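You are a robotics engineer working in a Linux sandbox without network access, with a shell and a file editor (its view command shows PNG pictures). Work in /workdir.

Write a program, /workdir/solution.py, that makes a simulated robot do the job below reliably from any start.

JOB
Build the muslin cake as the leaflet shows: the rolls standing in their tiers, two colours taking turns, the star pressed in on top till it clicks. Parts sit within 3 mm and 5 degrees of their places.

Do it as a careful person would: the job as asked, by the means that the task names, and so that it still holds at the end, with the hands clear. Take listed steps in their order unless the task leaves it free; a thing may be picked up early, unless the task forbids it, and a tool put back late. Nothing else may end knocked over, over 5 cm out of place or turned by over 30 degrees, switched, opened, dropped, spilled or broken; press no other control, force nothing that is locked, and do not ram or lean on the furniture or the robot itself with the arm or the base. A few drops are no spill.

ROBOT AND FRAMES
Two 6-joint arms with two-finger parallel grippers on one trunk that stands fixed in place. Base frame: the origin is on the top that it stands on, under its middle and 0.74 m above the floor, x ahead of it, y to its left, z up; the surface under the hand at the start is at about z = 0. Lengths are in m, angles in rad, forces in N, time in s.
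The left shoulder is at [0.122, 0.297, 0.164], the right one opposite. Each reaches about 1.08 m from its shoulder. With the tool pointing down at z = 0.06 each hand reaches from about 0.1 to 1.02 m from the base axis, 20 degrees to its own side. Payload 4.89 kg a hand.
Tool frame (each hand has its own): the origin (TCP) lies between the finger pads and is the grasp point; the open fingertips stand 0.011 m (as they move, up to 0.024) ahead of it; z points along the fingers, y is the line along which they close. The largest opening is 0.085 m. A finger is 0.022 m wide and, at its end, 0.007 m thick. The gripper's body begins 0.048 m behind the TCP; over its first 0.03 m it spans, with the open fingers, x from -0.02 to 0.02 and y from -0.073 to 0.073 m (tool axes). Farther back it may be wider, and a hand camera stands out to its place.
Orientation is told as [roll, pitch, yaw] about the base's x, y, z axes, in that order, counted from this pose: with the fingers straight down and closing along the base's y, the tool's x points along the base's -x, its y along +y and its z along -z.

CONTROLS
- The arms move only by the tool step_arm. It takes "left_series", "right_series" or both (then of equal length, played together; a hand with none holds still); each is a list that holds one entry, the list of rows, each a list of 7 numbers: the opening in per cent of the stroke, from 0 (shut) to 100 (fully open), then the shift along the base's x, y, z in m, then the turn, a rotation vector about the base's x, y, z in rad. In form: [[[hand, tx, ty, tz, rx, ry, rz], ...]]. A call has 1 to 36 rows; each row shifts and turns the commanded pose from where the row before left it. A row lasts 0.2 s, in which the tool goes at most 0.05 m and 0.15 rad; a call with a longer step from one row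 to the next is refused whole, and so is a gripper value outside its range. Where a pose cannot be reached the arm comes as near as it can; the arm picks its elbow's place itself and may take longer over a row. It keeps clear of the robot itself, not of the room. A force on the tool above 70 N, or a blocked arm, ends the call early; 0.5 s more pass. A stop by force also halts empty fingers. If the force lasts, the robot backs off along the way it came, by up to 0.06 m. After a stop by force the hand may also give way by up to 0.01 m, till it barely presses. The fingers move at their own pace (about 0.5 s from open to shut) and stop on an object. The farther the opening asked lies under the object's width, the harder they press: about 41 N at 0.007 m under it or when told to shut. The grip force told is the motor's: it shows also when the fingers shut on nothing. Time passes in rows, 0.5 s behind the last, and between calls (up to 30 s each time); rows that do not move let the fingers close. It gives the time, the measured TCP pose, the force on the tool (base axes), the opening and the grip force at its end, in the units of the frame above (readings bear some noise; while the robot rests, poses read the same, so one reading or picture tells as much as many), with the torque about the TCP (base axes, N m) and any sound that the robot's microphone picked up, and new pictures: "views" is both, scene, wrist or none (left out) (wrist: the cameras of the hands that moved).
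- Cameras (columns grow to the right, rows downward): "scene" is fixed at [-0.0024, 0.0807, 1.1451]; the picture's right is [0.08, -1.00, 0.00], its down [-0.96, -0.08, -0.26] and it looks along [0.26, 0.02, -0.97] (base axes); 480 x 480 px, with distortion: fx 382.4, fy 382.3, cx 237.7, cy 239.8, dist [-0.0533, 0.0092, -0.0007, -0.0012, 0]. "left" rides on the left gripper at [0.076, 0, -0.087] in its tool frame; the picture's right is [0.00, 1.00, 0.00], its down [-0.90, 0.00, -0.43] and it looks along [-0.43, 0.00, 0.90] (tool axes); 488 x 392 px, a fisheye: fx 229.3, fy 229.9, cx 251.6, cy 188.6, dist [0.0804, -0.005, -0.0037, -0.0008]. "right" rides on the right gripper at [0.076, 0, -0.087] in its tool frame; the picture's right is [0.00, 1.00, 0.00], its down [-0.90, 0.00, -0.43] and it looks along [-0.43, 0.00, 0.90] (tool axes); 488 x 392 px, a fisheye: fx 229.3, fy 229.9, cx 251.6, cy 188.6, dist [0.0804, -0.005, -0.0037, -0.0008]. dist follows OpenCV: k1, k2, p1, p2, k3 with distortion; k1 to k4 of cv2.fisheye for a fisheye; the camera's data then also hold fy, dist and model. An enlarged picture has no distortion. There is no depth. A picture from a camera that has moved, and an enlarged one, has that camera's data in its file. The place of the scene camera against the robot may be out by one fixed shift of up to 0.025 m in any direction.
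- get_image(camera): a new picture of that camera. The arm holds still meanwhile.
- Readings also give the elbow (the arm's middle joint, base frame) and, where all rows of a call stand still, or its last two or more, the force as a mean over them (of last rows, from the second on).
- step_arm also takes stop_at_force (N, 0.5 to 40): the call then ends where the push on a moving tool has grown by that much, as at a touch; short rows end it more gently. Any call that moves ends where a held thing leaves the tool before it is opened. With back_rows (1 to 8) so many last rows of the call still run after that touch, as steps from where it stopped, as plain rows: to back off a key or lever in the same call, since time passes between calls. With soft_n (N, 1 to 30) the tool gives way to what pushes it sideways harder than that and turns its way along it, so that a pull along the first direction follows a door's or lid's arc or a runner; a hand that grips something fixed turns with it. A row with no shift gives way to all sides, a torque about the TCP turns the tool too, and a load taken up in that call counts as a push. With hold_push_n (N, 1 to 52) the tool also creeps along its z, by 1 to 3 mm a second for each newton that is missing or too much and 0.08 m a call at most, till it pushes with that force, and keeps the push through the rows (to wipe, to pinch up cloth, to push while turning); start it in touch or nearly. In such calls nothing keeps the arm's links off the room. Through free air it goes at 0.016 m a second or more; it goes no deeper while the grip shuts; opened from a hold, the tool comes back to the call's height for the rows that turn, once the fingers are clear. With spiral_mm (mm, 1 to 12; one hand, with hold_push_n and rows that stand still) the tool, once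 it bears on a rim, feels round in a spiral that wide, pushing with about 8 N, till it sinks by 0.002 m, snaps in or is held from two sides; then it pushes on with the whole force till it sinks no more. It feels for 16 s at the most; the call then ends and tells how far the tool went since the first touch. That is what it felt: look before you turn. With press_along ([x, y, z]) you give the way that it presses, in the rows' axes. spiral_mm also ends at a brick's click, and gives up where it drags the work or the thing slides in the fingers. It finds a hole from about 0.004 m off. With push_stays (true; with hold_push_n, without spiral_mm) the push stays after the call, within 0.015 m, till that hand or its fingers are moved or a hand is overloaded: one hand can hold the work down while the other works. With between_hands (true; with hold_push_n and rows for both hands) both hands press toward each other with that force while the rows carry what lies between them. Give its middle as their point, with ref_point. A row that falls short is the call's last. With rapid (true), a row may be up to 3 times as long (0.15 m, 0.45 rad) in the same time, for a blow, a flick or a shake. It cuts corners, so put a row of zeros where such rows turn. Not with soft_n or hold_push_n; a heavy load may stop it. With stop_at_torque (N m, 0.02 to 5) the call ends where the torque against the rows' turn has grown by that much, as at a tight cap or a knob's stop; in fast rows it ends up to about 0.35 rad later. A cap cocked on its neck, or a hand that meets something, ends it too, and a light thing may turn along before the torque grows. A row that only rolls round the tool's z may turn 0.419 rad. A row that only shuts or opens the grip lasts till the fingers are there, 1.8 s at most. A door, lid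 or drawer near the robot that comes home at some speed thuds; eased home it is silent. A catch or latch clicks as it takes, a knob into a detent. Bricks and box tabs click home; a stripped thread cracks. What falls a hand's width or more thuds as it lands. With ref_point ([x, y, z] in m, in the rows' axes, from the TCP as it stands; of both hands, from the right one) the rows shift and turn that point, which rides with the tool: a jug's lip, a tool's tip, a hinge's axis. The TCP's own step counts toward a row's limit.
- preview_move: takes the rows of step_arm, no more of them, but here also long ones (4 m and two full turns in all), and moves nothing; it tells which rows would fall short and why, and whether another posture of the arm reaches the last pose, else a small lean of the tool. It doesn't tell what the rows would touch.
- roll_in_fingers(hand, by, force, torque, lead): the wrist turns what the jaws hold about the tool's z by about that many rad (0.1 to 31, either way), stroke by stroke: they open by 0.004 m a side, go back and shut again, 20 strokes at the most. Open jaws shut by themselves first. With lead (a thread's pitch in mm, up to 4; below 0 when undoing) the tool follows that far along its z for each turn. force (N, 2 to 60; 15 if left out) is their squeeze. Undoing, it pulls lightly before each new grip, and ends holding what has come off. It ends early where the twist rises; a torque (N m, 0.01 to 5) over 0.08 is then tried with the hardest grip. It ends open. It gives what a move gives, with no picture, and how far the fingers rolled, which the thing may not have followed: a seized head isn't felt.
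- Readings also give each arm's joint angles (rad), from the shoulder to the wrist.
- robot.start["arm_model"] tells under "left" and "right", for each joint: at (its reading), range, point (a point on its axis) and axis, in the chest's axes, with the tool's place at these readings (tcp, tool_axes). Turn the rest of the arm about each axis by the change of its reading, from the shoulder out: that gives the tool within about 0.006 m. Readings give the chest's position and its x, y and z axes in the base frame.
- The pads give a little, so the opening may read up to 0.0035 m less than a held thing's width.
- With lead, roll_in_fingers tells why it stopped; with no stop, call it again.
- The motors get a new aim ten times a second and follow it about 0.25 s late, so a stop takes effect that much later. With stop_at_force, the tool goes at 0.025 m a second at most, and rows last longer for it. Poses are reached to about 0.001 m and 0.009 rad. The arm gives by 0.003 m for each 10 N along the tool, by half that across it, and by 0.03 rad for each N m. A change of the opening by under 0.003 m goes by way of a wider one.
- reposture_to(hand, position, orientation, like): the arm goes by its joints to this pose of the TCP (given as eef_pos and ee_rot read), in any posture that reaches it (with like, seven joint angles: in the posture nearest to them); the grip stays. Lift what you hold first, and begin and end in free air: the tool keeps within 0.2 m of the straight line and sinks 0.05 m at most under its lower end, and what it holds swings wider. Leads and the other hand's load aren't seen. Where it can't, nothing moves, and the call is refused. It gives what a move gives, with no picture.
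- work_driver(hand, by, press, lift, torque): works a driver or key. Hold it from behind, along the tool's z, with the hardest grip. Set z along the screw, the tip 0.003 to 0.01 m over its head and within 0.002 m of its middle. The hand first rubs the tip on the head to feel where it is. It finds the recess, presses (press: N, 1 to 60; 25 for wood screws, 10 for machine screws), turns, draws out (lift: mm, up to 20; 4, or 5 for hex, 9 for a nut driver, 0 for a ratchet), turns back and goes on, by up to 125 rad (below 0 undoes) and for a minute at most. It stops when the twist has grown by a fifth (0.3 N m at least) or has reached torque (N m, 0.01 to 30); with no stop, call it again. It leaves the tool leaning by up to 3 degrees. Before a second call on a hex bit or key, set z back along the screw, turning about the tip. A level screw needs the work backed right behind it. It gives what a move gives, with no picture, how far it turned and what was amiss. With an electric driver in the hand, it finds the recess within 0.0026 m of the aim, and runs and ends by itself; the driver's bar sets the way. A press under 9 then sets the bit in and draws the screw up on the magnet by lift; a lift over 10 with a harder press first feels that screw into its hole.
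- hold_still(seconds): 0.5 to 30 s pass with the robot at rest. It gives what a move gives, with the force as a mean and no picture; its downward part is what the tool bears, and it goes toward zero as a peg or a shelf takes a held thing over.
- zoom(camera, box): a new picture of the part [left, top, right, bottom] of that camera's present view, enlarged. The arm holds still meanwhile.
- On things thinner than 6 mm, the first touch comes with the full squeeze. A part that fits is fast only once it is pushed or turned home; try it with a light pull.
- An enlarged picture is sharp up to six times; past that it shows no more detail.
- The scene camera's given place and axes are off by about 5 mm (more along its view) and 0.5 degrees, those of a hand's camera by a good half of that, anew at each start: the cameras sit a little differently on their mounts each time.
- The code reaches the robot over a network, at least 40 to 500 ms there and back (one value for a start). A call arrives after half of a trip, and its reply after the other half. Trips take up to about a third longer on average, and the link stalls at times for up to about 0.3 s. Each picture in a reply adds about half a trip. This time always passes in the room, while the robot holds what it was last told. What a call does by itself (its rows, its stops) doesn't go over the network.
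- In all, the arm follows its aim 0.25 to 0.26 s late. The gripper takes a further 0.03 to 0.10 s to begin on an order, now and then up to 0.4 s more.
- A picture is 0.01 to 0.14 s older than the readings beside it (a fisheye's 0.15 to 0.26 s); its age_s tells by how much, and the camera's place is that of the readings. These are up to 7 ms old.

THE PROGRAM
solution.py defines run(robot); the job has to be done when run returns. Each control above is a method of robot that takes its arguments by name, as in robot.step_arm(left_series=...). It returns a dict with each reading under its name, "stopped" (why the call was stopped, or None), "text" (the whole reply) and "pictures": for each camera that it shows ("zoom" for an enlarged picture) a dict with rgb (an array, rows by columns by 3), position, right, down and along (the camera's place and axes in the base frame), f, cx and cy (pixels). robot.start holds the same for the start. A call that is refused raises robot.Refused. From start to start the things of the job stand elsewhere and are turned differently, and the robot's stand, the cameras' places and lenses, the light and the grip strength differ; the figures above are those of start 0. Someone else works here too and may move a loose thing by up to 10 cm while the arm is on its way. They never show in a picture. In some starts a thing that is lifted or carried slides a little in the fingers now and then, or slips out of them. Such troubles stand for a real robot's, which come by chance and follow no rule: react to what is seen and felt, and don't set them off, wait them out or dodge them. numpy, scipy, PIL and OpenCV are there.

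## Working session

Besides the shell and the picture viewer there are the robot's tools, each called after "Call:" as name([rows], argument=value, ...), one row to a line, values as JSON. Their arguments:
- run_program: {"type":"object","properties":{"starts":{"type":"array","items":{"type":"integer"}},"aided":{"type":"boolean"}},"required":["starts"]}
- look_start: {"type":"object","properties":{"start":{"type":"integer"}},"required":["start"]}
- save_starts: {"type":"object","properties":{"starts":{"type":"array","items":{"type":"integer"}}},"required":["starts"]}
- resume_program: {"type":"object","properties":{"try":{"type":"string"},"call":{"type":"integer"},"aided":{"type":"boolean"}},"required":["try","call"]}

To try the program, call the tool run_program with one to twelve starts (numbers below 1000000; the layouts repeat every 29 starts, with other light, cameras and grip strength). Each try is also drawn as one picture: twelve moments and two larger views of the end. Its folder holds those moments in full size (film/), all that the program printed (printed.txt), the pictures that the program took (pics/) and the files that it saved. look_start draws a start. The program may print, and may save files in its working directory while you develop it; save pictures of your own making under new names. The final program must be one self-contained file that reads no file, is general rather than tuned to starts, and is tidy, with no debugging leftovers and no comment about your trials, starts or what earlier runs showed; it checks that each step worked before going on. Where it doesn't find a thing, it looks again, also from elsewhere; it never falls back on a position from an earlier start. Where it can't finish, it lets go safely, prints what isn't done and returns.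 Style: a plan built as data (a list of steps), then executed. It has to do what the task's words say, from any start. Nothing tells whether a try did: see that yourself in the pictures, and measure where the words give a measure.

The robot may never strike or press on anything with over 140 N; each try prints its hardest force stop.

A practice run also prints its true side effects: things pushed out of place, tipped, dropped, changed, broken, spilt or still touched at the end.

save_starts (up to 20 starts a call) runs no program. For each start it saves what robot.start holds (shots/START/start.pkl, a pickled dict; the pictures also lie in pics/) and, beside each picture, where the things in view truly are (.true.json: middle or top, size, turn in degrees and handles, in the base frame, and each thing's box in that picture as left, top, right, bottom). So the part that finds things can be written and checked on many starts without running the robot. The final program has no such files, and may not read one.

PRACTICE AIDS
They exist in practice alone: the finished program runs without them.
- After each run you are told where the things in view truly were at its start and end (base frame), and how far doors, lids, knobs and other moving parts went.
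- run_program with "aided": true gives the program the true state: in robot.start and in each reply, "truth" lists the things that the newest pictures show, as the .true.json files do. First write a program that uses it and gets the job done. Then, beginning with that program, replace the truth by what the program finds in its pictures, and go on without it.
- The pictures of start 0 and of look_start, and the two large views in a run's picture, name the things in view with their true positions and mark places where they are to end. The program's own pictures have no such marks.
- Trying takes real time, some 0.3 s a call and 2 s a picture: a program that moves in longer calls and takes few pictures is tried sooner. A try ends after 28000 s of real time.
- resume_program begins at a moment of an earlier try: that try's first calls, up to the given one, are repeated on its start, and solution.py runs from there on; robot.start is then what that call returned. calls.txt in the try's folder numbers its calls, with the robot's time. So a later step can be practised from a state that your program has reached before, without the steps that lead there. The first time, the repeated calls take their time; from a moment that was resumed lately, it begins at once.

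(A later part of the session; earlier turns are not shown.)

```bash
cd /workdir && cat src/40_fit.py
```

```text
# --------------------------------------------------- measuring in close views

PITCH, GROOVE = 0.0041, 0.0011
GOOD_SPIRAL = 0.5


def find_spiral(view, shape, near, axis=UP, reach=0.01):
    """The middle of a roll's wound end, in the plane through near, and how clearly it shows."""
    step = 0.0005
    size, spare = int((shape.radius - 0.003) / step), int(reach / step)
    u, v = across(axis)
    a, b = np.mgrid[-size - spare:size + spare + 1, -size - spare:size + spare + 1] * step
    grid = near + a[..., None] * u + b[..., None] * v
    image = view.sample(view.light, grid)
    image = np.clip(image - blur(image, 0.4 * PITCH / step), -0.4, 0.4) * view.sees(grid)
    a, b = np.mgrid[-size:size + 1, -size:size + 1] * step
    r = np.hypot(a, b)
    weight = ((r > 0.002) & (r < size * step)) / np.maximum(r, 0.005)
    weight /= weight.sum()

    def swept(values, kernel):
        return cv2.matchTemplate(values.astype(np.float32), kernel.astype(np.float32), cv2.TM_CCORR)

    phases = [2 * np.pi * r / PITCH + hand * np.arctan2(b, a) for hand in (1, -1)]
    wave = np.max([np.hypot(swept(image, weight * np.cos(phase)), swept(image, weight * np.sin(phase)))
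                   for phase in phases], axis=0)
    score = wave / np.sqrt(swept(image ** 2, weight) / 2 + 1e-5)
    i, j = 1 + np.array(np.unravel_index(score[1:-1, 1:-1].argmax(), np.subtract(score.shape, 2)))
    fine = [np.clip((c - a) / (4 * b - 2 * a - 2 * c + 1e-9), -1, 1)
            for a, b, c in (score[i - 1:i + 2, j], score[i, j - 1:j + 2])]
    return near + step * ((i - spare + fine[0]) * u + (j - spare + fine[1]) * v), score[i, j]


def fit_roll(view, roll, reach):
    """The roll whose top shows near that of the one given, with the same axis; or None."""
    near = roll.along(roll.shape.height - GROOVE)
    found, score = find_spiral(view, roll.shape, near, roll.axis, reach)
    if score < GOOD_SPIRAL or view.colour_at(circle(found, 0.6 * roll.shape.radius, roll.axis)) != roll.colour:
        return None
    return replace(roll, foot=roll.foot + found - near, score=score)


def fit_shifted_roll(view, roll, shifts):
    """The roll that shows where the one given would after sliding along its axis by about one of these shifts."""
    fits = [fit_roll(view, roll.moved(shift * roll.axis), 0.005) for shift in shifts]
    found = max(filter(None, fits), key=lambda fit: fit.score, default=None)
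    if found:
        ray = found.top - view.centre
        slant = ray / (ray @ roll.axis) - roll.axis
        shift = (found.top - roll.top) @ roll.axis - (found.top - roll.top) @ slant / (slant @ slant)
        return fit_roll(view, roll.moved(np.sign(shift) * max(abs(shift) - 0.0008, 0) * roll.axis), 0.005)
    return None


def fit_lying_roll(view, roll):
    """A roll that lies near the one given with an end towards the camera; or None."""
    shape, middle, towards = roll.shape, roll.laid(0.0).middle, bearing(view.centre - roll.middle)

    def end_at(angle, near, reach):
        point, score = find_spiral(view, shape, near, heading(angle), reach)
        ray = point - view.centre
        return score, angle, view.centre + ray * (shape.radius - view.centre[2]) / ray[2]

    def best(tries):
        return max(tries, key=lambda found: found[0])

    score, angle, end = best(end_at(angle, middle + (shape.height / 2 + depth) * heading(angle), 0.03)
                             for angle in towards + np.linspace(-0.8, 0.8, 9) for depth in (-0.018, 0, 0.018))
    for spread in (0.3, 0.1):
        score, angle, end = best([end_at(angle + change, end, 0.003) for change in np.linspace(-spread, spread, 9)])
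    if score < GOOD_SPIRAL - 0.1 or view.colour_at(circle(end, 0.6 * shape.radius, heading(angle))) != roll.colour:
        return None
    return replace(roll, foot=end - shape.height * heading(angle), axis=heading(angle), score=score)


def tray_outline(tray):
    """Points on the edges of a tray's rim and post, their outward directions, and which edge each lies on."""
    shape, outward = tray.shape, circle(np.zeros(3), 1.0, tray.axis)
    rings = [(shape.rim_out, shape.rim_top), (shape.rim_in, shape.rim_top), (shape.post, shape.post_top)]
    points = np.vstack([tray.along(height) + radius * outward for radius, height in rings])
    return points, np.tile(outward, (3, 1)), np.repeat(np.arange(3), len(outward))


def edge_contrast(view, points, outward, edge, width):
    """How strongly each point lies on its edge: the rim is paler, the post warmer than what borders it."""
    def fall(image):
        return view.sample(image, points - width * outward) - view.sample(image, points + width * outward)

    return np.where(edge == 2, fall(view.warmth), np.where(edge == 0, 1, -1) * fall(view.light))


def tray_edges(view, tray, reach):
    """Where the edges show within reach of the tray's outline: the outline's indices and the points."""
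    points, outward, edge = tray_outline(tray)
    steps = np.linspace(-reach, reach, 41)[:, None, None]
    contrast = blur(edge_contrast(view, points + steps * outward, outward, edge, 0.0005), 0.7)
    best = contrast.argmax(0)
    good = (contrast.max(0) > 0.04) & (best > 0) & (best < len(steps) - 1) & view.sees(points)
    return np.flatnonzero(good), (points + steps[best, 0] * outward)[good]


def edge_misses(view, tray, indices, pixels):
    """How far, in pixels, the tray's outline passes from the edges found."""
    points, outward, _ = tray_outline(tray)
    here = view.pixels(points[indices])
    tangent = view.pixels((points + 1e-4 * np.cross(tray.axis, outward))[indices]) - here
    miss = pixels - here
    return (miss[:, 0] * tangent[:, 1] - miss[:, 1] * tangent[:, 0]) / np.linalg.norm(tangent, axis=1)


def fit_tray(view, tray, reach, freedoms=2, post=0.4):
    """The tray that shows near the one given, with that share of its post's edge; or None.
    A third freedom is its height, two more are its tilt."""
    u, v = across(tray.axis)
    points, outward, edge = (values[::2] for values in tray_outline(tray))
    shifts = np.array([a * u + b * v for a, b in itertools.product(np.arange(-reach, reach + 1e-4, 0.0012), repeat=2)])
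    moved = points + shifts[:, None]
    contrast = np.clip(edge_contrast(view, moved, outward, edge, 0.0014), -0.2, 0.2) * view.sees(moved)
    tray = replace(tray, foot=tray.foot + shifts[contrast.sum(1).argmax()])

    def changed(by):
        rise, *tilt = np.pad(by, (0, 5 - freedoms))[2:]
        axis = turn(tilt[0] * u + tilt[1] * v) @ tray.axis
        return replace(tray, foot=tray.foot + by[0] * u + by[1] * v + rise * tray.axis, axis=axis)

    scale = view.metres_per_pixel(tray.top)
    for window in (0.003, 0.002, 0.0012):
        indices, found = tray_edges(view, tray, window)
        if len(indices) < 30:
            return None
        pixels = view.pixels(found)
        fit = least_squares(lambda by: edge_misses(view, changed(by), indices, pixels), np.zeros(freedoms),
                            loss="cauchy", f_scale=0.2 * window / scale, x_scale=1e-3)
        tray = changed(fit.x)
    points, _, edge = tray_outline(tray)
    close = np.bincount(edge[indices[abs(fit.fun) * scale < 0.0008]], minlength=3)
    seen = np.bincount(edge[view.sees(points)], minlength=3)
    score = close.sum() / seen.sum()
    return replace(tray, score=score) if score > 0.45 and close[2] >= post * seen[2] else None


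def fit_mount(views, tray):
    """How a camera sits on its hand, from views of one tray; and the median miss in pixels."""
    sights = []
    for view in views:
        found = fit_tray(view, tray, 0.018, freedoms=5)
        if found:
            indices, points = tray_edges(view, found, 0.001)
            sights.append((view.picture, indices, view.pixels(points)))
    if len(sights) < 3:
        return np.zeros(6), np.inf

    def misses(values):
        moved = replace(tray, foot=tray.foot + [*values[6:], 0])
        return np.concatenate([edge_misses(View(picture, values[:6]), moved, indices, pixels)
                               for picture, indices, pixels in sights] + [100 * values[:6]])

    values = least_squares(misses, np.zeros(8), x_scale=1e-3).x
    fit = least_squares(misses, values, loss="cauchy", f_scale=0.5, x_scale=1e-3)
    return fit.x[:6], np.median(abs(fit.fun))


def star_faces(star):
    """The corners of the two faces of the star's plate."""
    angle = np.arange(10)[:, None] * np.pi / 5
    corners = star.middle + np.tile([[STAR.radius], [STAR.notch]], (5, 1)) * (
        np.cos(angle) * star.axis + np.sin(angle) * star.side)
    half = STAR.thickness / 2 * np.cross(star.axis, star.side)
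    return corners + half, corners - half


def star_mask(view, star):
    front, back = ((view.pixels(face) * 16).round().astype(np.int32) for face in star_faces(star))
    mask = np.zeros(view.rgb.shape[:2], np.uint8)
    for polygon in [front, back] + [np.array([front[i], front[i - 1], back[i - 1], back[i]]) for i in range(10)]:
        cv2.fillPoly(mask, [polygon], 1, shift=4)
    return mask.astype(bool)


def match_star(views, changed, guesses, least):
    """Of the stars that changed makes from a few numbers, the one whose plate the views show; or None."""
    guesses = np.array(list(guesses), float)
    near, golds = changed(0 * guesses[0]), [view.likeness("gold") for view in views]
    gains = [(2 * gold - 1) * (view.depth > np.linalg.norm(near.top - view.centre)) for view, gold in zip(views, golds)]

    def misfit(by):
        return -sum(gain[star_mask(view, changed(by))].sum() for view, gain in zip(views, gains))

    by = min(guesses, key=misfit)
    for size in (4.0, 2.0, 0.7):
        simplex = by + size * np.eye(len(by) + 1, len(by), -1)
        by = minimize(misfit, by, method="Nelder-Mead", options=dict(initial_simplex=simplex, xatol=0.03, fatol=3)).x
    star, scores = changed(by), []
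    for view, gold in zip(views, golds):
        mask = star_mask(view, star)
        border = cv2.dilate(mask.astype(np.uint8), np.ones((19, 19))).astype(bool) & ~mask
        scores.append(gold[mask].mean() - gold[border].mean() if mask.any() else 0.0)
    return replace(star, score=np.mean(scores)) if np.mean(scores) > least else None


def fit_star(views, star):
    """The star that shows near the one given, with the same tilt; or None. Its height takes two views."""
    def changed(by):
        turned = star.held_in(np.zeros(3), turn(by[0] / 25 * UP))
        return turned.moved(star.middle + np.pad(by, (0, 4 - len(by)))[1:] / 1000 - turned.middle)

    turns, shifts = np.arange(-4, 4) * (9.8 if star.upright else 3.9), range(-12, 13, 6)
    found = match_star(views, changed, itertools.product(turns, shifts, shifts, *[[0]] * (len(views) > 1)), 0.7)
    return found if found and abs(found.foot[2] - star.foot[2]) < 0.008 else None


def fit_shifted_star(view, star, axes):
    """The star in a hand with these axes, which may have slid along the fingers or tipped between them; or None."""
    def changed(by):
        turned = star.held_in(np.zeros(3), turn(sum(by[1:]) / 50 * axes[:, 1]))
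        return turned.moved(star.middle + by[0] / 1000 * axes[:, 2] - turned.middle)

    slides = range(-12, 19, 3)
    found = match_star([view], changed, itertools.product(slides, range(-15, 16, 3)), 0.55)
    if found and found.axis @ star.axis > np.cos(0.045):
        return match_star([view], changed, zip(slides), 0.55)
    return found


def fit_lying_star(views, star):
    """The star that lies near the one given, its stem pointing whichever way; or None."""
    def stem(angle):
        laid = star.laid(angle)
        points = np.array([laid.along(height) for height in np.linspace(0.003, 0.03, 10)])
        return sum(view.sample(view.likeness("wood"), points).sum() for view in views)

    star = fit_star(views, star.laid(0.0))
    return star and fit_star(views, star.laid(max(bearing(star.axis) + np.arange(5) * 0.4 * np.pi, key=stem)))
```

```bash
cd /workdir && cat src/80_builder.py
```

```text
# -------------------------------------------------------------- the handwork

FINGER_ROOM, LET_GO, SQUEEZE = 0.014, 0.005, 0.008
HOVER, OVER_TABLE = 0.03, 0.004
OFF_CENTRE, LAST_GRIP = 0.004, 0.012
GOOD_SLACK = 0.012
RELAYS = 5
LEANS, LYING_LEANS = (0.0, 0.25, -0.25, 0.5, -0.5, 0.75, -0.7, 1.0), (1.0, 0.8, -0.55, -0.75)
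IN_PLACE = 0.003
SLIDES = (0.0, -0.005, -0.01, -0.015)

# Shifts in mm, outward and along the ring, with which a roll is tried past the post and then past the rim.
PAST_POST = [(2.5, 0), (4, 1.5), (4, -1.5), (5.5, 0), (5.5, 3), (5.5, -3)]
PAST_RIM = [-0.6, -1.4, -0.6, -2.2, -3.0]

# How a part is to be held (its axis so far off the pads' middle, the fingertips so deep) and where it goes.
Seat = namedtuple("Seat", "foot yaw offset depth")
Move = namedtuple("Move", "merit arm parking grip seat")


def grip_width(thing):
    """The width of what the fingers close on. A lying star is taken by two of its points."""
    if thing.shape is STAR:
        return STAR.thickness if thing.upright else STAR.span
    return 2 * (thing.shape.post if isinstance(thing.shape, Tray) else thing.shape.radius)


def grip_top(shape):
    """Height of the upper end of what the fingers close on."""
    return shape.post_top if isinstance(shape, Tray) else shape.height


def hand_on(thing, yaw, lean, offset, depth):
    """The pose in which the hand holds a part."""
    pad = min(depth / 2, 0.011)
    pose = pose_with([offset, 0, fingertip(grip_width(thing)) - pad],
                     thing.along(grip_top(thing.shape) - depth + pad), yaw, lean)
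    hand = carried(hand_balls(grip_width(thing)), pose)
    return pose.shifted(UP * max(0.0, OVER_TABLE - (hand[:, 2] - hand[:, 3]).min()))


def search_pattern(step):
    """Shifts that cover the plane round a point, the smallest first."""
    shifts = [step * (a * heading(0) + b * heading(np.pi / 3)) for a in range(-3, 4) for b in range(-3, 4)]
    return sorted(shifts, key=np.linalg.norm)[:31]


def upright_pose(load, foot, yaw):
    """The pose in which the part in the hand stands upright with its foot there."""
    return pose_with(load.foot, foot, yaw, np.arctan2(load.axis[0], -load.axis[2]))


def resting_pose(load, spot, yaw):
    """The pose in which the part in the hand stands on a spot; or lies there, if the hand cannot lean so far."""
    pose = upright_pose(load, spot, yaw)
    if abs(pose.lean) < 1.1:
        return pose
    return pose_with(load.middle, spot + load.laid(0.0).middle[2] * UP, yaw, pose.lean - np.sign(pose.lean) * np.pi / 2)


class Builder:
    """Carries out the steps of the plan."""

    def __init__(self, robot, plan):
        self.plan, self.troubles = plan, (Setback, robot.Refused, ValueError)
        self.room = Room(robot)
        self.lookout = Lookout(self.room)
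        self.phase, self.workers = 0.0, self.room.arms
        self.move = None

    @property
    def tray(self):
        return [part for part in self.room.cake if isinstance(part.shape, Tray)][-1]

    @property
    def holding(self):
        return [arm for arm in self.room.arms if arm.load]

    @property
    def clicked(self):
        return any(sound in self.move.arm.heard for sound in ("snap", "click"))

    # ---- where things go

    def slot(self, tier, index):
        """The bearing of a place in a tier's ring, and the foot of a roll in it."""
        step = 2 * np.pi / tier.count
        snug = 0.0002 / tier.ring * ((tier.count - 2) / 2 - index) * (index < tier.count - 1)
        angle = self.phase + index * step + snug
        return angle, self.tray.along(tier.tray.floor) + tier.ring * heading(angle)

    def seats(self, step):
        """The ways to put a step's part in its place."""
        shape, tray = step.shape, self.tray
        if isinstance(shape, Tray):
            return [Seat(tray.along(tray.shape.post_top), yaw, 0.0, shape.grip_depth) for yaw in np.arange(8) * np.pi / 4]
        if shape is STAR:
            return [Seat(tray.along(NARROW.post_top - STAR.peg), self.phase + side * np.pi / 2, 0.0, STAR.grip_depth)
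                    for side in (1, -1)]
        angle, foot = self.slot(step.tier, step.index)
        if step.index == step.tier.count - 1:
            return [Seat(foot + (LAST_GRIP + 0.002) * UP, angle + turned, 0.0, LAST_GRIP) for turned in (0, np.pi)]
        return [Seat(foot, angle + np.radians(27) + turned, side * OFF_CENTRE, shape.grip_depth)
                for turned, side in ((0, 1), (np.pi, -1))]

    def goal(self, step):
        """The step's part as it is to stand in the cake."""
        foot = self.slot(step.tier, step.index)[1] if step.tier else self.seats(step)[0].foot
        return Thing(step.shape, step.colour, foot, UP, side=heading(self.phase + np.pi / 2))

    def approach(self, load, seat):
        """The poses from which the hand looks at the cake and from which it lowers the part into its seat."""
        over = max(part.top[2] for part in self.room.cake)
        final = upright_pose(load, seat.foot, seat.yaw)
        entry = final.shifted((over + 0.016 - seat.foot[2]) * UP)
        ahead = 0.012 if isinstance(load.shape, Roll) else -0.004
        camera = self.tray.foot - ahead * heading(seat.yaw)
        viewing = pose_with(CAMERA, camera, seat.yaw, final.lean).at_height(entry.p[2] + 0.02)
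        return viewing, entry, final

    # ---- choosing how

    def seat_slack(self, clearance, thing, seat):
        """The room that an arm has for putting a part in its seat."""
        standing = replace(thing, foot=seat.foot, axis=UP)
        pose = hand_on(standing, seat.yaw, 0.0, seat.offset, seat.depth)
        viewing, entry, final = self.approach(standing.seen_from(pose.p, pose.axes), seat)
        opening = grip_width(standing) + LET_GO
        return min(clearance(viewing, opening), clearance(entry, opening, NARROW_BERTH),
                   clearance(final, opening, -GOOD_SLACK))

    def room_for(self, arm, step, parkings=len(PARKINGS)):
        """The most room that an arm can have for putting a step's part in its place."""
        room, part = self.room, self.goal(step)
        clearances = [Clearance(room, arm, parking, grown=True) for parking in room.parkings(room.other(arm))[:parkings]]
        return max(self.seat_slack(clearance, part, seat) for clearance in clearances for seat in self.seats(step))

    @staticmethod
    def grip_slack(clearance, thing, pose):
        opening = grip_width(thing) + FINGER_ROOM
        slack = clearance(pose, opening, NARROW_BERTH)
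        for back in (0.03, 0.065) * bool(slack > -0.005):
            slack = min(slack, clearance(pose.backed(back), opening, NARROW_BERTH))
        return slack

    def grips(self, thing, offset, depth, leans):
        """Poses in which a part could be taken."""
        if thing.upright:
            yaws = bearing(thing.side) + np.array([0, np.pi]) if thing.shape is STAR else np.arange(24) * np.pi / 12
            return [hand_on(thing, yaw, lean, offset, depth) for yaw in yaws for lean in leans]
        holds = [(thing, STAR.point_depth)] if thing.shape is STAR else list(itertools.product(
            [thing, replace(thing, foot=thing.top, axis=-thing.axis)], [depth, 1.3 * depth]))
        return [hand_on(end, bearing(end.axis) + np.pi * (lean < 0), lean, 0.0, deep)
                for end, deep in holds for lean in leans]

    def handy(self, thing):
        """Whether one of the working arms could easily take a part: a standing one straight from above,
        a lying one so that it can stand it up."""
        room = self.room
        poses = self.grips(thing, 0.0, thing.shape.grip_depth, [0.0] if thing.upright else LYING_LEANS)
        for arm in self.workers:
            clearance = Clearance(room, arm, room.parkings(room.other(arm))[0], thing, grown=True)
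            if any(self.grip_slack(clearance, thing, pose) > 0.004 and clearance(pose.shifted(0.2 * UP)) > 0
                   for pose in poses):
                return True
        return False

    def tops_cake(self, arm):
        """Whether an arm can work from all sides over the finished cake."""
        room, over = self.room, self.room.cake[0].foot + 0.3 * UP
        clearance = Clearance(room, arm, room.parkings(room.other(arm))[0], grown=True)
        return all(any(clearance(Pose(over, yaw + turned), 0.04) > 0 for turned in (0, np.pi)) for yaw in (0, 1, 2))

    def direct_moves(self, clearance, parking, thing, step):
        """Ways for an arm to take a part straight from above and put it into the cake."""
        arm, grips = clearance.arm, {}
        for seat in self.seats(step) if thing.upright else ():
            slack = self.seat_slack(clearance, thing, seat)
            if slack < -GIVES[1]:
                continue
            if seat.offset not in grips:
                grips[seat.offset] = [(self.grip_slack(clearance, thing, pose), pose)
                                      for pose in self.grips(thing, seat.offset, seat.depth, [0.0])]
            for room_to_grip, pose in grips[seat.offset]:
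                if room_to_grip > 0:
                    effort = (0.001 * abs(wrap(pose.yaw - seat.yaw)) + 0.0005 * abs(wrap(pose.yaw - arm.pose.yaw))
                              + 0.004 * (arm is not self.lookout.arm) + 0.001 * (seat.offset < 0)
                              + 0.008 * (arm.links(pose.shifted(0.2 * UP)) is None))
                    yield Move(min(slack, room_to_grip, GOOD_SLACK) - effort, arm, parking, pose, seat)

    def relay_moves(self, clearance, parking, thing, step):
        """Ways for an arm to take a part somehow, so as to stand it on a handier spot."""
        spots = self.room.free_spots(clearance.arm, thing)[:40:2]
        if not any(self.handy(replace(thing, foot=spot, axis=UP)) for spot in spots):
            return
        for pose in self.grips(thing, 0.0, thing.shape.grip_depth, LEANS if thing.upright else (*LYING_LEANS, 0.0)):
            slack = self.grip_slack(clearance, thing, pose)
            lean = max(abs(pose.lean), abs(upright_pose(thing.seen_from(pose.p, pose.axes), thing.foot, 0.0).lean))
            if slack > -0.002:
                yield Move(min(slack, 0.02) - 0.012 * min(lean, np.pi - lean), clearance.arm, parking, pose, None)

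    def moves(self, planner, things, step):
        """Parts with moves to make with them: a few good ones for each parking, the tight ones last."""
        room, tight = self.room, []
        for number, thing in itertools.product(range(len(PARKINGS)), things):
            moves = []
            for arm in room.arms:
                parking = room.parkings(room.other(arm))[number]
                found = planner(Clearance(room, arm, parking, thing), parking, thing, step)
                moves += sorted(found, key=lambda move: -move.merit)[:12:3]
            for move in sorted(moves, key=lambda move: -move.merit):
                if move.merit > 0.002:
                    yield thing, move
                else:
                    tight.append((thing, move))
        yield from sorted(tight, key=lambda pair: -pair[1].merit)[:12]

    def workable(self, thing, move):
        """Parks the other arm for a move, and tells whether all the ways of that move are free."""
        room, arm = self.room, move.arm
        if not room.make_way(arm, move.parking):
            return False
        hover, load = self.hover(thing, move.grip), thing.seen_from(move.grip.p, move.grip.axes)
        if move.seat and not any(room.ways(arm, self.approach(load, move.seat)[0], hover, load, thing)):
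            return False
        way = next(room.ways(arm, hover), None)
        return way is not None and arm.allowed(way[::2] + straight(hover, move.grip, 0.01))

    def choose(self, step):
        """A part and a move with it: into the cake, else to a better spot, else out of the way of the part needed."""
        room = self.room
        things = [thing for thing in room.loose if thing.kind == (step.shape, step.colour)]
        things.sort(key=lambda thing: apart(thing.foot, self.tray.foot))
        self.workers = [arm for arm in room.arms if self.room_for(arm, step) > -GIVES[1]]

        def distance(other):
            gaps = [apart(other.middle, thing.middle) - 0.13 for thing in things]
            gaps += [apart(other.middle, arm.base) - 0.27 for arm in room.arms if other.top[2] > UNDER_SHOULDER]
            return min(gaps)

        others = sorted((other for other in room.loose if things and other not in things and distance(other) < 0),
                        key=distance)
        for planner, some in [(self.direct_moves, things), (self.relay_moves, things), (self.relay_moves, others)]:
            for thing, move in self.moves(planner, some, step):
                if self.workable(thing, move):
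                    return thing, move
        raise Setback(f"no {step.colour} {step.shape.name} is in sight and reach")

    # ---- taking and setting down

    @staticmethod
    def hover(thing, grip):
        """The pose on the way to a grip in which the fingertips are a little short of the part."""
        shape, along = thing.shape, grip.axes[:, 2]
        nearest = min((end - grip.p) @ along for end in (thing.foot, thing.top))
        nearest -= shape.radius * np.linalg.norm(np.cross(thing.axis, along)) * isinstance(shape, Roll)
        return grip.backed(fingertip(0.01) - nearest + HOVER)

    def measure(self, arm, thing, reach):
        """The part as the hand's camera shows it from where it is."""
        shape = thing.shape
        if isinstance(shape, Tray):
            view = self.room.zoom(arm, thing.along(shape.rim_top), shape.rim_out + reach + 0.004, thing)
            return fit_tray(view, thing, reach)
        if shape is STAR:
            found = fit_star([self.room.zoom(arm, thing.middle, 0.045, thing)], thing)
            return found if found and abs(np.dot(found.side, thing.side)) > 0.99 else None
        if not thing.upright:
            return thing
        return fit_roll(self.room.zoom(arm, thing.top, shape.radius + reach + 0.002, thing), thing, reach)

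    def take(self, thing, move):
        room, arm, width = self.room, move.arm, grip_width(thing)
        self.move, self.lookout.arm = move, arm
        arm.opening = round(width + FINGER_ROOM, 4)
        room.travel(arm, self.hover(thing, move.grip))
        found = self.measure(arm, thing, 0.012)
        if not found:
            thing.sure = False
            raise Setback(f"the {thing} is not where it was", thing.middle)
        shift = found.middle - thing.middle
        grip, thing.foot = move.grip.shifted(shift), thing.foot + shift
        near = self.hover(thing, grip).backed(0.004 - HOVER)
        arm.go(near, 0.02)
        arm.settle(near, np.zeros(3), 0.0008)
        if not arm.feel(arm.pose.shifted(grip.p - near.p)):
            raise Setback(f"the fingers did not get down to the {thing}", thing.middle)
        arm.set_opening(width - SQUEEZE)
        if abs(arm.width - width + 0.001) > 0.003:
            raise Setback(f"the fingers did not close on the {thing}", thing.middle)
        room.loose.remove(thing)
        if isinstance(thing.shape, Roll) and thing.axis @ arm.axes[:, 2] > 0:
            thing = replace(thing, foot=thing.top, axis=-thing.axis)
        load = thing.seen_from(arm.p, arm.axes)
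        arm.load = replace(load, foot=load.foot * [1, 0, 1], axis=load.axis * [1, 0, 1] / np.hypot(*load.axis[::2]))
        if not arm.go(arm.pose.shifted(0.012 * UP), 0.01) or not arm.go(self.hover(thing, grip).shifted(0.012 * UP), 0.02):
            raise Setback(f"the {thing} could not be lifted")

    def release(self, arm):
        """Opens the fingers a little and draws them back. Gives the part as it was left."""
        thing, arm.load = arm.held, None
        arm.set_opening(arm.opening + SQUEEZE + LET_GO)
        clear = self.hover(thing, arm.pose)
        arm.feel(clear.backed(0.004 - HOVER))
        arm.go(clear, 0.02)
        return thing

    def set_down(self, arm):
        """Puts the part in the hand on a free spot, if possible one from which it is easy to take."""
        room, clearance = self.room, Clearance(self.room, arm)
        opening = arm.opening + SQUEEZE + LET_GO
        spots, misses = room.free_spots(arm, arm.held), Counter()
        for choosy, spot in [(True, spot) for spot in spots[:40]] + [(False, spot) for spot in spots]:
            poses = [resting_pose(arm.load, spot, yaw) for yaw in arm.pose.yaw + np.arange(12) * np.pi / 6]
            poses = [pose for pose in poses if misses[choosy] < 12 and clearance(pose, opening, 0.008) > 0.001]
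            for pose in sorted(poses, key=lambda pose: abs(wrap(pose.yaw - arm.pose.yaw)))[:4]:
                left = arm.load.held_in(pose.p, pose.axes)
                if clearance(self.hover(left, pose), opening) < 0.004 or (choosy and not self.handy(left)):
                    continue
                if room.try_travel(arm, pose.shifted(0.03 * UP), GIVES[:1] if choosy else GIVES):
                    arm.feel(pose.shifted(-0.02 * UP))
                    self.release(arm)
                    room.loose.append(left)
                    return
                misses[choosy] += 1
        raise Setback(f"there is no free spot for the {arm.load}")

    # ---- the cake

    def shift_cake(self, found):
        shift = found.foot - self.tray.foot
        for part in self.room.cake:
            part.foot = part.foot + shift

    def sight_cake(self, arm):
        """Measures the uppermost tray anew and shifts the whole cake with it."""
        tray = self.tray
        view = self.room.zoom(arm, tray.along(tray.shape.post_top), tray.shape.rim_out + 0.008, tray)
        found = fit_tray(view, tray, 0.008)
        if not found:
            raise Setback("the cake is not where it was", tray.foot)
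        self.shift_cake(found)

    def find_cake(self):
        """Looks for the uppermost tray in a wide circle round where it was."""
        tray = self.tray
        for arm in self.lookout.visit(tray.top, 0.33, 3, leans=(0.1, 0.3)):
            view = View(self.room.zoom(arm, tray.top, 0.12 + tray.shape.rim_out).picture, arm.mount, arm.tint)
            shifts = itertools.product(*[np.linspace(-0.09, 0.09, 7)] * 2, [0])
            fits = (fit_tray(view, tray.moved(shift), 0.016) for shift in sorted(shifts, key=np.linalg.norm))
            found = next((fit for fit in fits if fit and fit.score > 0.6), None)
            if found:
                self.shift_cake(found)
                return

    def fetch(self, step):
        """Gets the step's part into a hand that can put it in its seat."""
        for _ in range(RELAYS):
            if not self.holding:
                self.take(*self.choose(step))
            if self.move.seat:
                return
            self.set_down(self.move.arm)
        raise Setback(f"no {step.colour} {step.shape.name} can be brought to the cake")

    def bring(self, step):
        """Holds the step's part over its place in the cake. Gives the arm and the part's seat."""
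        self.fetch(step)
        arm, number = self.move.arm, [seat.yaw for seat in self.seats(step)].index(self.move.seat.yaw)
        self.room.travel(arm, self.approach(arm.load, self.seats(step)[number])[0])
        self.sight_cake(arm)
        self.check_grip(arm)
        seat = self.seats(step)[number]
        if not arm.go(self.approach(arm.load, seat)[1], 0.02):
            raise Setback(f"the {arm.load} cannot be brought over its place")
        return arm, seat

    def check_grip(self, arm):
        """Measures how the part sits in the fingers; it may have slid down in them."""
        held, shape = arm.held, arm.load.shape
        if isinstance(shape, Roll):
            view = self.room.zoom(arm, held.along(shape.height - 0.005), shape.radius + 0.012, arm.load)
            found = fit_shifted_roll(view, held, SLIDES)
        elif isinstance(shape, Tray):
            view = self.room.zoom(arm, held.along(shape.rim_top - 0.005), shape.rim_out + 0.01, arm.load)
            fits = [fit_tray(view, held.moved(slide * held.axis), 0.004, freedoms=3, post=0.0) for slide in SLIDES]
            found = max(filter(None, fits), key=lambda fit: fit.score, default=None)
        else:
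            view = View(self.room.zoom(arm, held.along(0.035), 0.05).picture, arm.mount, arm.tint)
            found = fit_shifted_star(view, held, arm.axes)
        if not found:
            raise Setback(f"the {held} has shifted in the fingers")
        arm.load = found.seen_from(arm.p, arm.axes)

    @staticmethod
    def lowerings(arm, seat, edge, goal, shifts, tolerance):
        """Lowers the part in the hand past an edge towards a goal, both told as heights over its seat, and gives
        the height reached. Each further time it is lifted first and tried a little to the side."""
        final = upright_pose(arm.load, seat.foot, seat.yaw)

        def height():
            return arm.held.foot[2] - seat.foot[2]

        for number, shift in enumerate(shifts):
            above = final.shifted(shift + (max(edge, height() * (number > 0)) + 0.003) * UP)
            if above.p[2] > arm.p[2] + 0.002:
                arm.go(arm.pose.at_height(above.p[2]), 0.005)
            if arm.feel(above):
                arm.settle(above, arm.load.foot, tolerance)
            before = np.inf
            while goal + 0.003 < height() < min(before, edge) - 0.002 or before == np.inf:
                before = height()
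                arm.slide((goal - before) * UP, 5)
            yield height()

    def lower(self, arm, seat, edge, goal, shifts, tolerance, enough):
        if not any(height < enough for height in self.lowerings(arm, seat, edge, goal, shifts, tolerance)):
            raise Setback(f"the {arm.load} did not go down into its place")

    def leave(self, arm, step):
        """Lets go of the step's part, and counts it to the cake if it shows in its place."""
        self.release(arm)
        part = self.goal(step)
        found = self.measure(arm, part, 0.006)
        if not found or apart(found.foot, part.foot) > IN_PLACE:
            raise Setback(f"the {part} does not show in its place", part.foot)
        self.room.cake.append(part)

    # ---- the steps

    def check_feet(self, step):
        self.lookout.check_feet()

    def find_parts(self, step):
        room = self.room
        self.lookout.survey()
        if len(room.loose) < sum(count for *_, count in KIT):
            self.lookout.survey()
        room.cake = [thing for thing in room.loose if thing.shape is BOARD]
        room.loose = [thing for thing in room.loose if thing.shape is not BOARD]
        if not room.cake:
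            raise Setback("the board is not in sight")

    def shortfall(self, phase):
        """By how much the arms lack room, over all steps together, if the rings begin at this bearing."""
        room, lack, self.phase = self.room, 0.0, phase
        for step in filter(lambda each: each.shape, self.plan):
            lack += max(GOOD_SLACK - max(self.room_for(arm, step, 2) for arm in room.arms), 0.0)
            room.cake.append(self.goal(step))
        del room.cake[1:]
        return lack

    def turn_pattern(self, step):
        """Chooses where round the board the rings begin, so that an arm has room for every part."""
        self.clear_hands()
        lacks = {}
        for phase in np.radians([0, 20, -20, 40, 80, 100, 140, 160, 200, 220, 260, 280]):
            lacks[phase] = self.shortfall(phase - 0.06) + self.shortfall(phase + 0.06)
            if not lacks[phase]:
                break
        self.phase = min(lacks, key=lacks.get)

    def gather(self, step):
        """Where the cake will stand in the way of a shoulder, moves the parts that it would cut off."""
        room = self.room
        if all(np.allclose(room.grown_span(arm), room.span(arm), atol=0.1) for arm in room.arms):
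            return
        self.workers = list(filter(self.tops_cake, room.arms))
        for arm in self.holding:
            self.set_down(arm)
        for thing in sorted(room.loose, key=lambda thing: -apart(thing.foot, self.tray.foot)):
            moves = () if thing.upright and self.handy(thing) else self.moves(self.relay_moves, [thing], step)
            move = next((move for _, move in moves if self.workable(thing, move)), None)
            if move:
                self.take(thing, move)
                self.set_down(move.arm)

    def stand_roll(self, step):
        arm, seat = self.bring(step)
        tray, last = step.tier.tray, step.index == step.tier.count - 1
        angle, _ = self.slot(step.tier, step.index)
        out, onward = heading(angle), heading(angle + np.pi / 2)
        tops, rim = (self.tray.along(z)[2] - seat.foot[2] for z in (tray.post_top + 0.003, tray.rim_top))
        aside = 0.0015 * onward * (step.index > 0 and not last)
        shifts = [aside + (a * out + b * onward) / 1000 for a, b in PAST_POST]
        self.lower(arm, seat, tops, rim + 0.005, shifts, 0.001, rim + 0.01)
        shifts = [a * out / 1000 for a in PAST_RIM]
        self.lower(arm, seat, rim, -0.002 * (not last), shifts, 0.0006, max(rim - 0.008, 0.003))
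        self.leave(arm, step)

    def stack_tier(self, step):
        arm, seat = self.bring(step)
        below = self.tray.shape
        self.lower(arm, seat, below.height - below.post_top, -0.002, search_pattern(0.0015), 0.0005, 0.004)
        self.leave(arm, step)

    def press_star(self, step):
        arm, seat = self.bring(step)
        arm.heard = ""
        heights = self.lowerings(arm, seat, STAR.peg, -0.005, search_pattern(0.001), 0.0005)
        if not any(self.clicked or height < STAR.peg / 3 for height in heights):
            raise Setback("the star did not go into the post")
        if not self.clicked:
            arm.slide(-0.008 * UP, 15)
        if not self.clicked:
            self.release(arm)
            raise Setback("the star has not clicked yet", seat.foot)
        self.leave(arm, step)

    def clear_hands(self, step=None):
        for arm in self.room.arms:
            self.room.park(arm)

    # ---- setbacks

    def press_home(self, part):
        """Presses on a roll or the star with the fingertips; tells whether it is right down in its place."""
        arm, star = self.move.arm, part.shape is STAR
        arm.opening = 0.0 if star else 0.008
        touch = Pose(part.top + fingertip(arm.opening) * UP, self.move.seat.yaw)
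        self.room.make_way(arm, self.move.parking)
        self.room.travel(arm, touch.shifted(HOVER * UP))
        arm.slide(-(HOVER + (0.012 if star else 0.003)) * UP, 25 if star else 10)
        home = self.clicked if star else arm.p[2] < touch.p[2] + IN_PLACE
        arm.go(touch.shifted(HOVER * UP), 0.02)
        return home

    def inspect(self, step):
        """Looks from elsewhere whether a part that left the hand over the cake stands in its place after all."""
        room, part, done = self.room, self.goal(step), False
        room.cake.append(part)
        try:
            sights = (self.measure(arm, part, 0.02) for arm in self.lookout.visit(part.top, 0.22, 3))
            found = next(filter(None, sights), None)
            if found and apart(found.foot, part.foot) < 1.5 * IN_PLACE:
                done = isinstance(step.shape, Tray) or (step.shape is STAR and self.clicked) or self.press_home(found)
            elif found:
                room.loose.append(replace(found, sure=True))
        finally:
            if not done:
                room.cake.remove(part)
        return done

    def recover(self, step, place, tries, counted):
        """Gets the hands free of whatever they met and finds out how things stand now.
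        Tells whether the step turns out to be done."""
        room = self.room
        for arm in room.arms:
            if arm.p[2] < 0.3:
                if not arm.load:
                    arm.set_opening(max(arm.opening, arm.width + LET_GO))
                arm.feel(arm.pose.backed(0.06))
        if place is not None and step.shape and apart(place, self.tray.foot) < BOARD.radius + 0.02:
            if self.holding:
                self.find_cake()
            elif self.move and self.move.seat and self.inspect(step):
                return True
        if place is not None:
            self.lookout.look_round(place)
        for arm in self.holding * (tries > 1):
            self.set_down(arm)
        parts = room.loose + [arm.load for arm in self.holding]
        unknown = step.shape and all(part.kind != (step.shape, step.colour) for part in parts)
        if room.cake and (unknown or len(parts) < counted or tries == TRIES - 2):
            self.lookout.survey()
        return False

    def attempt(self, step):
        """Does a step, with a few more tries if it meets setbacks. Tells whether it is done."""
        place, counted = None, len(self.room.loose)
        for tries in range(TRIES):
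            try:
                if not (tries and self.recover(step, place, tries, counted)):
                    step.action(self, step)
                return True
            except self.troubles as trouble:
                print(f"{step.words}: {trouble}")
                place = getattr(trouble, "place", None)
        return False

    def let_go(self):
        """Sets down what is in the hands, if need be straight below, and takes them clear."""
        for arm in self.holding:
            with suppress(*self.troubles):
                self.set_down(arm)
        with suppress(*self.troubles):
            for arm in self.holding:
                arm.feel(arm.pose.at_height(0.02))
                self.release(arm)
            self.clear_hands()
```

```bash
cd /workdir && cat src/50_arm.py src/60_room.py
```

```text
# ------------------------------------------------------------------- moving

ROW_SHIFT, ROW_TURN, MOST_ROWS = 0.04, 0.14, 36
TUCKED = 0.3
TOUCH = 3.0


def eased(rows):
    """Shares of a way, row by row, with a gentle start and end."""
    if rows <= 1:
        return np.ones(1)
    steps = np.r_[0.4, np.ones(int(np.ceil(max(rows - 1.4, 0)))), 0.7, 0.3]
    return np.cumsum(steps) / steps.sum()


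def straight(a, b, pace=ROW_SHIFT):
    """Poses row by row from a to b."""
    swing, tip = wrap(b.yaw - a.yaw), b.lean - a.lean
    rows = max(np.linalg.norm(b.p - a.p) / pace, np.hypot(swing, tip) / ROW_TURN)
    return [Pose(a.p + s * (b.p - a.p), a.yaw + s * swing, a.lean + s * tip) for s in eased(rows)]


class Arm(Kinematics):
    """Moves one arm and reads its sensors."""

    def __init__(self, robot, name):
        super().__init__(robot.start, name)
        self.robot, self.name = robot, name
        self.lens = robot.start["pictures"][name]
        self.mount, self.tint = np.zeros(6), np.ones(3)
        self.opening = STROKE
        self.load, self.heard = None, ""
        self.read(robot.start)
        self.aim_p, self.aim_axes = self.p, self.axes

    def read(self, reply):
        self.reply = reply
        self.p = np.array(reply[self.name + "_eef_pos"])
        self.axes = Rotation.from_euler("xyz", reply[self.name + "_ee_rot"]).as_matrix() @ FINGERS_DOWN
        self.width = reply[self.name + "_width"]
        self.force = np.array(reply[self.name + "_force"])
        self.heard += str(reply.get("heard", ""))

    @property
    def held(self):
        """The part in the hand, as it stands in the room."""
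        return self.load.held_in(self.p, self.axes)

    @property
    def pose(self):
        across, closing, along = self.aim_axes.T
        return Pose(self.aim_p, np.arctan2(-closing[0], closing[1]), np.arctan2(across[2], -along[2]))

    def is_at(self, pose):
        return np.linalg.norm(self.p - pose.p) < 0.004 and np.linalg.norm(turn_between(self.axes, pose.axes)) < 0.03

    def rows(self, poses):
        p, axes, rows = self.aim_p, self.aim_axes, []
        for pose in poses:
            row = [100 * self.opening / STROKE, *(pose.p - p), *turn_between(axes, pose.axes)]
            rows.append([float(value) for value in row])
            p, axes = pose.p, pose.axes
        return {self.name + "_series": [rows]}

    def follow(self, poses, **options):
        """Goes through the poses; tells whether it came to the last one."""
        for first in range(0, len(poses), MOST_ROWS):
            part = poses[first:first + MOST_ROWS]
            self.read(self.robot.step_arm(**self.rows(part), **options))
            self.aim_p, self.aim_axes = part[-1].p, part[-1].axes
            astray = (self.reply["stopped"] or np.linalg.norm(self.p - self.aim_p) > 0.0035
                      or np.linalg.norm(turn_between(self.axes, self.aim_axes)) > 0.03)
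            if astray:
                self.aim_p, self.aim_axes = self.p, self.axes
            if self.load and self.width < self.opening + 0.002:
                lost, self.load = self.held, None
                raise Setback(f"the {lost} slipped out of the fingers", lost.foot)
            if astray:
                return False
        return True

    def go(self, pose, pace=ROW_SHIFT, **options):
        """Moves straight to a pose; tells whether it came there."""
        for _ in range(3):
            if self.follow(straight(self.pose, pose, pace), **options):
                return True
            if self.reply["stopped"]:
                break
        return False

    def feel(self, pose):
        """Moves straight to a pose, unless it touches something on the way."""
        return self.go(pose, 0.005, stop_at_force=TOUCH)

    def slide(self, by, force):
        """Moves by so much, giving way to what guides the tool aside, unless it lands on something."""
        self.follow(straight(self.pose, self.pose.shifted(by), 0.003), stop_at_force=force, soft_n=1.5)
        self.aim_p, self.aim_axes = self.p, self.axes

    def settle(self, pose, point, tolerance):
        """Corrects the aim till a point of the tool is over where this pose puts it."""
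        for share in (0.9, 0.7, 0.5, 0.5):
            miss = (pose.p + pose.axes @ point - self.p - self.axes @ point) * [1, 1, 0]
            if np.linalg.norm(miss) < tolerance:
                break
            self.follow([self.pose.shifted(share * miss)])

    def set_opening(self, opening):
        self.opening = round(float(np.clip(opening, 0, STROKE)), 4)
        self.follow([self.pose])

    def allowed(self, poses):
        """Asks the robot whether it would follow this way."""
        picks = np.unique(np.linspace(0, len(poses) - 1, MOST_ROWS).round().astype(int))
        try:
            reply = self.robot.preview_move(**self.rows([poses[i] for i in picks]))
        except self.robot.Refused:
            return True
        return "short" not in reply["text"]

    def swing(self, a, b):
        """Poses row by row from a to b: a straight line, but round the arm's own foot."""
        ends = []
        for pose in (a, b):
            facing = self.facing_in(pose)
            angle = facing + wrap(bearing(pose.p - self.base) - facing)
            ends.append([angle, apart(pose.p, self.base), pose.p[2],
                         facing + wrap(pose.yaw - facing) - angle, pose.lean])
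        s = np.linspace(0, 1, 60)
        angle, radius, z, yaw, lean = np.linspace(*ends, len(s)).T
        arc = np.clip(abs(angle[-1] - angle[0]), 1e-4, 2.5)
        chord = np.sin(arc) / (np.sin((1 - s) * arc) / radius[0] + np.sin(s * arc) / radius[-1])
        radius = np.maximum(chord, np.minimum(radius, TUCKED))
        way = np.c_[self.base[0] + radius * np.cos(angle), self.base[1] + radius * np.sin(angle), z,
                    yaw + angle, lean]
        step = np.diff(way, axis=0)
        time = np.r_[0, np.cumsum(1e-6 + np.maximum(np.linalg.norm(step[:, :3], axis=1) / ROW_SHIFT,
                                                    np.linalg.norm(step[:, 3:], axis=1) / ROW_TURN))]
        rows = np.column_stack([np.interp(eased(time[-1]) * time[-1], time, column) for column in way.T])
        return [Pose(row[:3], row[3], row[4]) for row in rows]

    def camera(self):
        """The view that the camera would have now, without taking a picture."""
        along, right = self.axes @ turn([0, -CAMERA_DIP, 0])[:, 2], self.axes[:, 1]
        return dict(self.lens, position=self.p + self.axes @ CAMERA, right=right, along=along,
                    down=np.cross(along, right))

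    def picture(self, points=None):
        """A new picture: the whole view, or an enlarged one that takes in these points."""
        if points is None:
            return self.robot.get_image(camera=self.name)["pictures"][self.name]
        uv = View(self.camera(), self.mount).pixels(points).reshape(-1, 2)
        size = np.array(self.lens["rgb"].shape[1::-1])
        half = int(np.clip(np.ptp(uv, axis=0).max() / 2, 41, size.min() / 2 - 1))
        u, v = np.clip((uv.min(0) + uv.max(0)) / 2, half, size - half).astype(int).tolist()
        return self.robot.zoom(camera=self.name, box=[u - half, v - half, u + half, v + half])["pictures"]["zoom"]

    def station(self, outward, reach, z, roll=0.0, lean=0.0):
        """A pose told from the arm's own foot, alike for both arms in the mirror."""
        facing = -self.side * outward
        return Pose(self.ahead(facing, reach, z), facing - self.side * roll, lean)

    def body(self, pose):
        """All of the arm's balls."""
        return np.vstack([self.column, carried(hand_balls(self.opening), pose), *(self.links(pose) or ())])


# ------------------------------------------------------------------ the room

PARKINGS = [(1.6, 0.42, 0.42), (2.5, 0.28, 0.5), (0.8, 0.26, 0.52), (0.0, 0.24, 0.55)]
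# By how much the berths may shrink, step by step, for a way that must be gone.
GIVES = (0.0, 0.006, 0.012)


class Clearance:
    """Tells how much room one arm has to spare in a pose, with the other standing as given."""

    def __init__(self, room, arm, parking=None, without=None, give=0.0, grown=False):
        other = room.other(arm)
        self.room, self.arm, self.give = room, arm, give
        self.other = other.body(parking or other.pose)
        pillars = [pillar for thing in room.loose + room.cake if thing is not without for pillar in thing.pillars()]
        self.pillars = np.vstack([np.reshape(pillars, (-1, 4)), room.clutter])
        self.span = room.grown_span(arm) if grown else room.span(arm)

    def room_gap(self, body):
        x, y, z, radius = body.T
        low, high = body.min(0) - 0.16, body.max(0) + 0.16
        near = self.pillars[((self.pillars[:, :2] > low[:2]) & (self.pillars[:, :2] < high[:2])).all(1)
                            & (self.pillars[:, 3] > low[2])]
        gaps = [(self.room.wall - x - radius).min(), pillar_gap(body, near) if len(near) else 1.0]
        for edge, middle, _ in self.room.leaflets:
            face = z * np.cos(LEAFLET_SLOPE) - (x - edge) * np.sin(LEAFLET_SLOPE)
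            sides = abs(y - middle) - LEAFLET_WIDTH / 2 - 0.005
            gaps.append((np.max([face, sides, z - LEAFLET_LENGTH * np.sin(LEAFLET_SLOPE)], 0) - radius).min() - 0.006)
        return min(gaps)

    def __call__(self, pose, opening=STROKE, berth=WIDE_BERTH, load=None):
        """The least of all gaps, less what each should be; load is given as balls in the tool frame."""
        links = self.arm.links(pose)
        if links is None or not self.span[0] <= self.arm.facing_in(pose) <= self.span[1]:
            return -1.0
        hand = carried(hand_balls(opening), pose)
        lowest = (hand[:, 2] - hand[:, 3]).min()
        if load is not None:
            hand = np.vstack([hand, carried(load, pose)])
        moving = np.vstack([hand, links[1]])
        gaps = (self.room_gap(np.vstack(links)[3:]) - LINK_BERTH, ball_gap(moving, MAST) - 0.005,
                ball_gap(hand, links[0]) - 0.022, ball_gap(hand, self.arm.column) - 0.015,
                ball_gap(moving, self.other[:4]) - 0.02,
                ball_gap(np.vstack([moving, links[0]]), self.other[4:]) - 0.045)
        return min(lowest - 0.002, self.room_gap(hand) - berth, min(gaps) + self.give)


class Room:
    """What is known to stand where, and the ways of the arms through it."""

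    def __init__(self, robot):
        self.arms = [Arm(robot, "left"), Arm(robot, "right")]
        self.loose, self.cake, self.leaflets = [], [], []
        self.clutter = np.zeros((0, 4))
        self.wall = max(0.66, *(arm.p[0] + 0.07 for arm in self.arms))

    def other(self, arm):
        return self.arms[arm is self.arms[0]]

    def span(self, arm):
        """The bearings between which an arm can turn without its shoulder meeting a tall part."""
        pillars = [pillar for thing in self.loose + self.cake for pillar in thing.pillars()]
        return arm.swivel(arm.facing_in(arm.pose), [pillar for pillar in pillars if pillar[3] > UNDER_SHOULDER])

    def grown_span(self, arm):
        """The bearings that will be left to an arm that works at the finished cake."""
        if not self.cake:
            return self.span(arm)
        middle = self.cake[0].foot
        ends = arm.swivel(wrap(arm.facing(middle)), [[*middle[:2], BOARD.rim_in, 1.0]])
        return np.clip(ends, *self.span(arm))

    def view(self, arm, picture, without=None):
        robot = np.vstack([MAST] + [each.body(each.pose) for each in self.arms])
        parts = self.cake + [each.held for each in self.arms if each.load and each.load is not without]
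        return View(picture, arm.mount, arm.tint, robot, [part for part in parts if part is not without])

    def look(self, arm):
        return self.view(arm, arm.picture())

    def zoom(self, arm, centre, radius, without=None):
        """An enlarged view of a ball of the room; the part to be measured is not taken to hide anything."""
        outline = circle(centre, radius, View(arm.camera()).axes[:, 2], 12)
        return self.view(arm, arm.picture(outline), without)

    def ways(self, arm, goal, start=None, load=None, without=None, give=0.0):
        """Free ways to a pose, the plainest first: up, across and down, if need be with a detour."""
        clearance, start, load = Clearance(self, arm, None, without, give), start or arm.pose, load or arm.load
        load = load.balls() if load else None

        def free(poses, berth, least=0.0):
            halves = [Pose((a.p + b.p) / 2, a.yaw + wrap(b.yaw - a.yaw) / 2, (a.lean + b.lean) / 2)
                      for a, b in zip(poses, poses[1:])]
            return all(clearance(pose, arm.opening, berth, load) >= least for pose in poses + halves)

        least = min(0.0, *(clearance(pose, arm.opening, NARROW_BERTH, load) - 0.002 for pose in (start, goal)))
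        for stops in self.routes(arm, start, goal) if clearance(goal, arm.opening, NARROW_BERTH) > -0.02 else ():
            up, down = straight(start, stops[0]), straight(stops[-1], goal)
            if free(up, NARROW_BERTH, least) and free(down, NARROW_BERTH, least):
                over = [pose for a, b in zip(stops, stops[1:]) for pose in arm.swing(a, b)]
                if free(over, WIDE_BERTH - give, max(least, -0.01)):
                    yield (up if abs(stops[0].p[2] - start.p[2]) > 1e-3 else []) + over + (
                        down if abs(stops[-1].p[2] - goal.p[2]) > 1e-3 else [])

    @staticmethod
    def routes(arm, start, goal):
        """The corners of ways to try: level ones, then ones by way of points spread over the arm's range."""
        high = max(start.p[2], goal.p[2])
        for z in np.arange(high, max(high + 0.01, 0.46), 0.03):
            yield [start.at_height(z), goal.at_height(z)]
        first, last = (-arm.side * arm.facing_in(pose) for pose in (start, goal))
        for share, reach, z, rise, fall in Halton(5, scramble=False).random(60)[1:]:
            via = arm.station(first + share * (last - first), 0.26 + 0.3 * reach, 0.24 + 0.24 * z)
            yield [start.at_height(start.p[2] + rise * (via.p[2] - start.p[2])), via,
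                   goal.at_height(goal.p[2] + fall * (via.p[2] - goal.p[2]))]

    def try_travel(self, arm, goal, gives=GIVES[:1]):
        """Moves an arm to a pose by a free way; tells whether it came there."""
        for _ in range(3):
            if arm.is_at(goal):
                break
            ways = (way for give in gives for way in itertools.islice(self.ways(arm, goal, give=give), 8))
            way = next(filter(arm.allowed, ways), None)
            if way is None:
                break
            if not arm.follow(way) and arm.reply["stopped"]:
                raise Setback(f"the {arm.name} arm was stopped: {arm.reply['stopped']}", arm.p)
        return arm.is_at(goal)

    def travel(self, arm, goal):
        if not self.try_travel(arm, goal, GIVES):
            raise Setback(f"the {arm.name} arm has no free way")

    def parkings(self, arm):
        """Where an arm may wait, the best place first."""
        low, high = sorted(-arm.side * np.array(self.span(arm)))
        first, last = sorted(-arm.side * np.array(self.grown_span(arm)))
        return [arm.station(np.clip(np.clip(outward, first + 0.05, last - 0.05), low + 0.05, high - 0.05), reach, z)
                for outward, reach, z in PARKINGS]

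    def park(self, arm):
        return any(self.try_travel(arm, parking, GIVES) for parking in self.parkings(arm))

    def make_way(self, arm, parking):
        """Parks the other arm as given, if need be after this one; tells whether that could be done."""
        other = self.other(arm)
        return self.try_travel(other, parking) or (self.park(arm) and self.try_travel(other, parking, GIVES))

    def free_spots(self, arm, thing):
        """Places where an arm could set a part down, those with much room near the cake first."""
        clearance = Clearance(self, arm, without=thing)
        middle, ys = self.cake[0].foot, [part.foot[1] for part in self.loose + self.cake]
        keep_off = [(middle, BOARD.radius + 0.07), (thing.middle, 0.08), (MAST[0], 0.17)]
        keep_off += [(each.base, 0.245 + thing.shape.radius) for each in self.arms]
        spots = []
        for spot in itertools.product(np.arange(0.14, 0.52, 0.02), np.arange(min(*ys, -0.3), max(*ys, 0.3), 0.02), [0]):
            if (all(apart(spot, place) > distance for place, distance in keep_off) and apart(spot, arm.base) < 0.85
                    and clearance.span[0] < arm.facing(spot) < clearance.span[1]):
                gap = clearance.room_gap(np.array([[*spot[:2], 0.01, thing.shape.radius]]))
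                cost = apart(spot, middle) + 0.3 * apart(spot, thing.middle) - 5 * min(gap, 0.06)
                spots += [(cost, spot)] * bool(gap > 0.025)
        return [np.array(spot) for _, spot in sorted(spots)]
```

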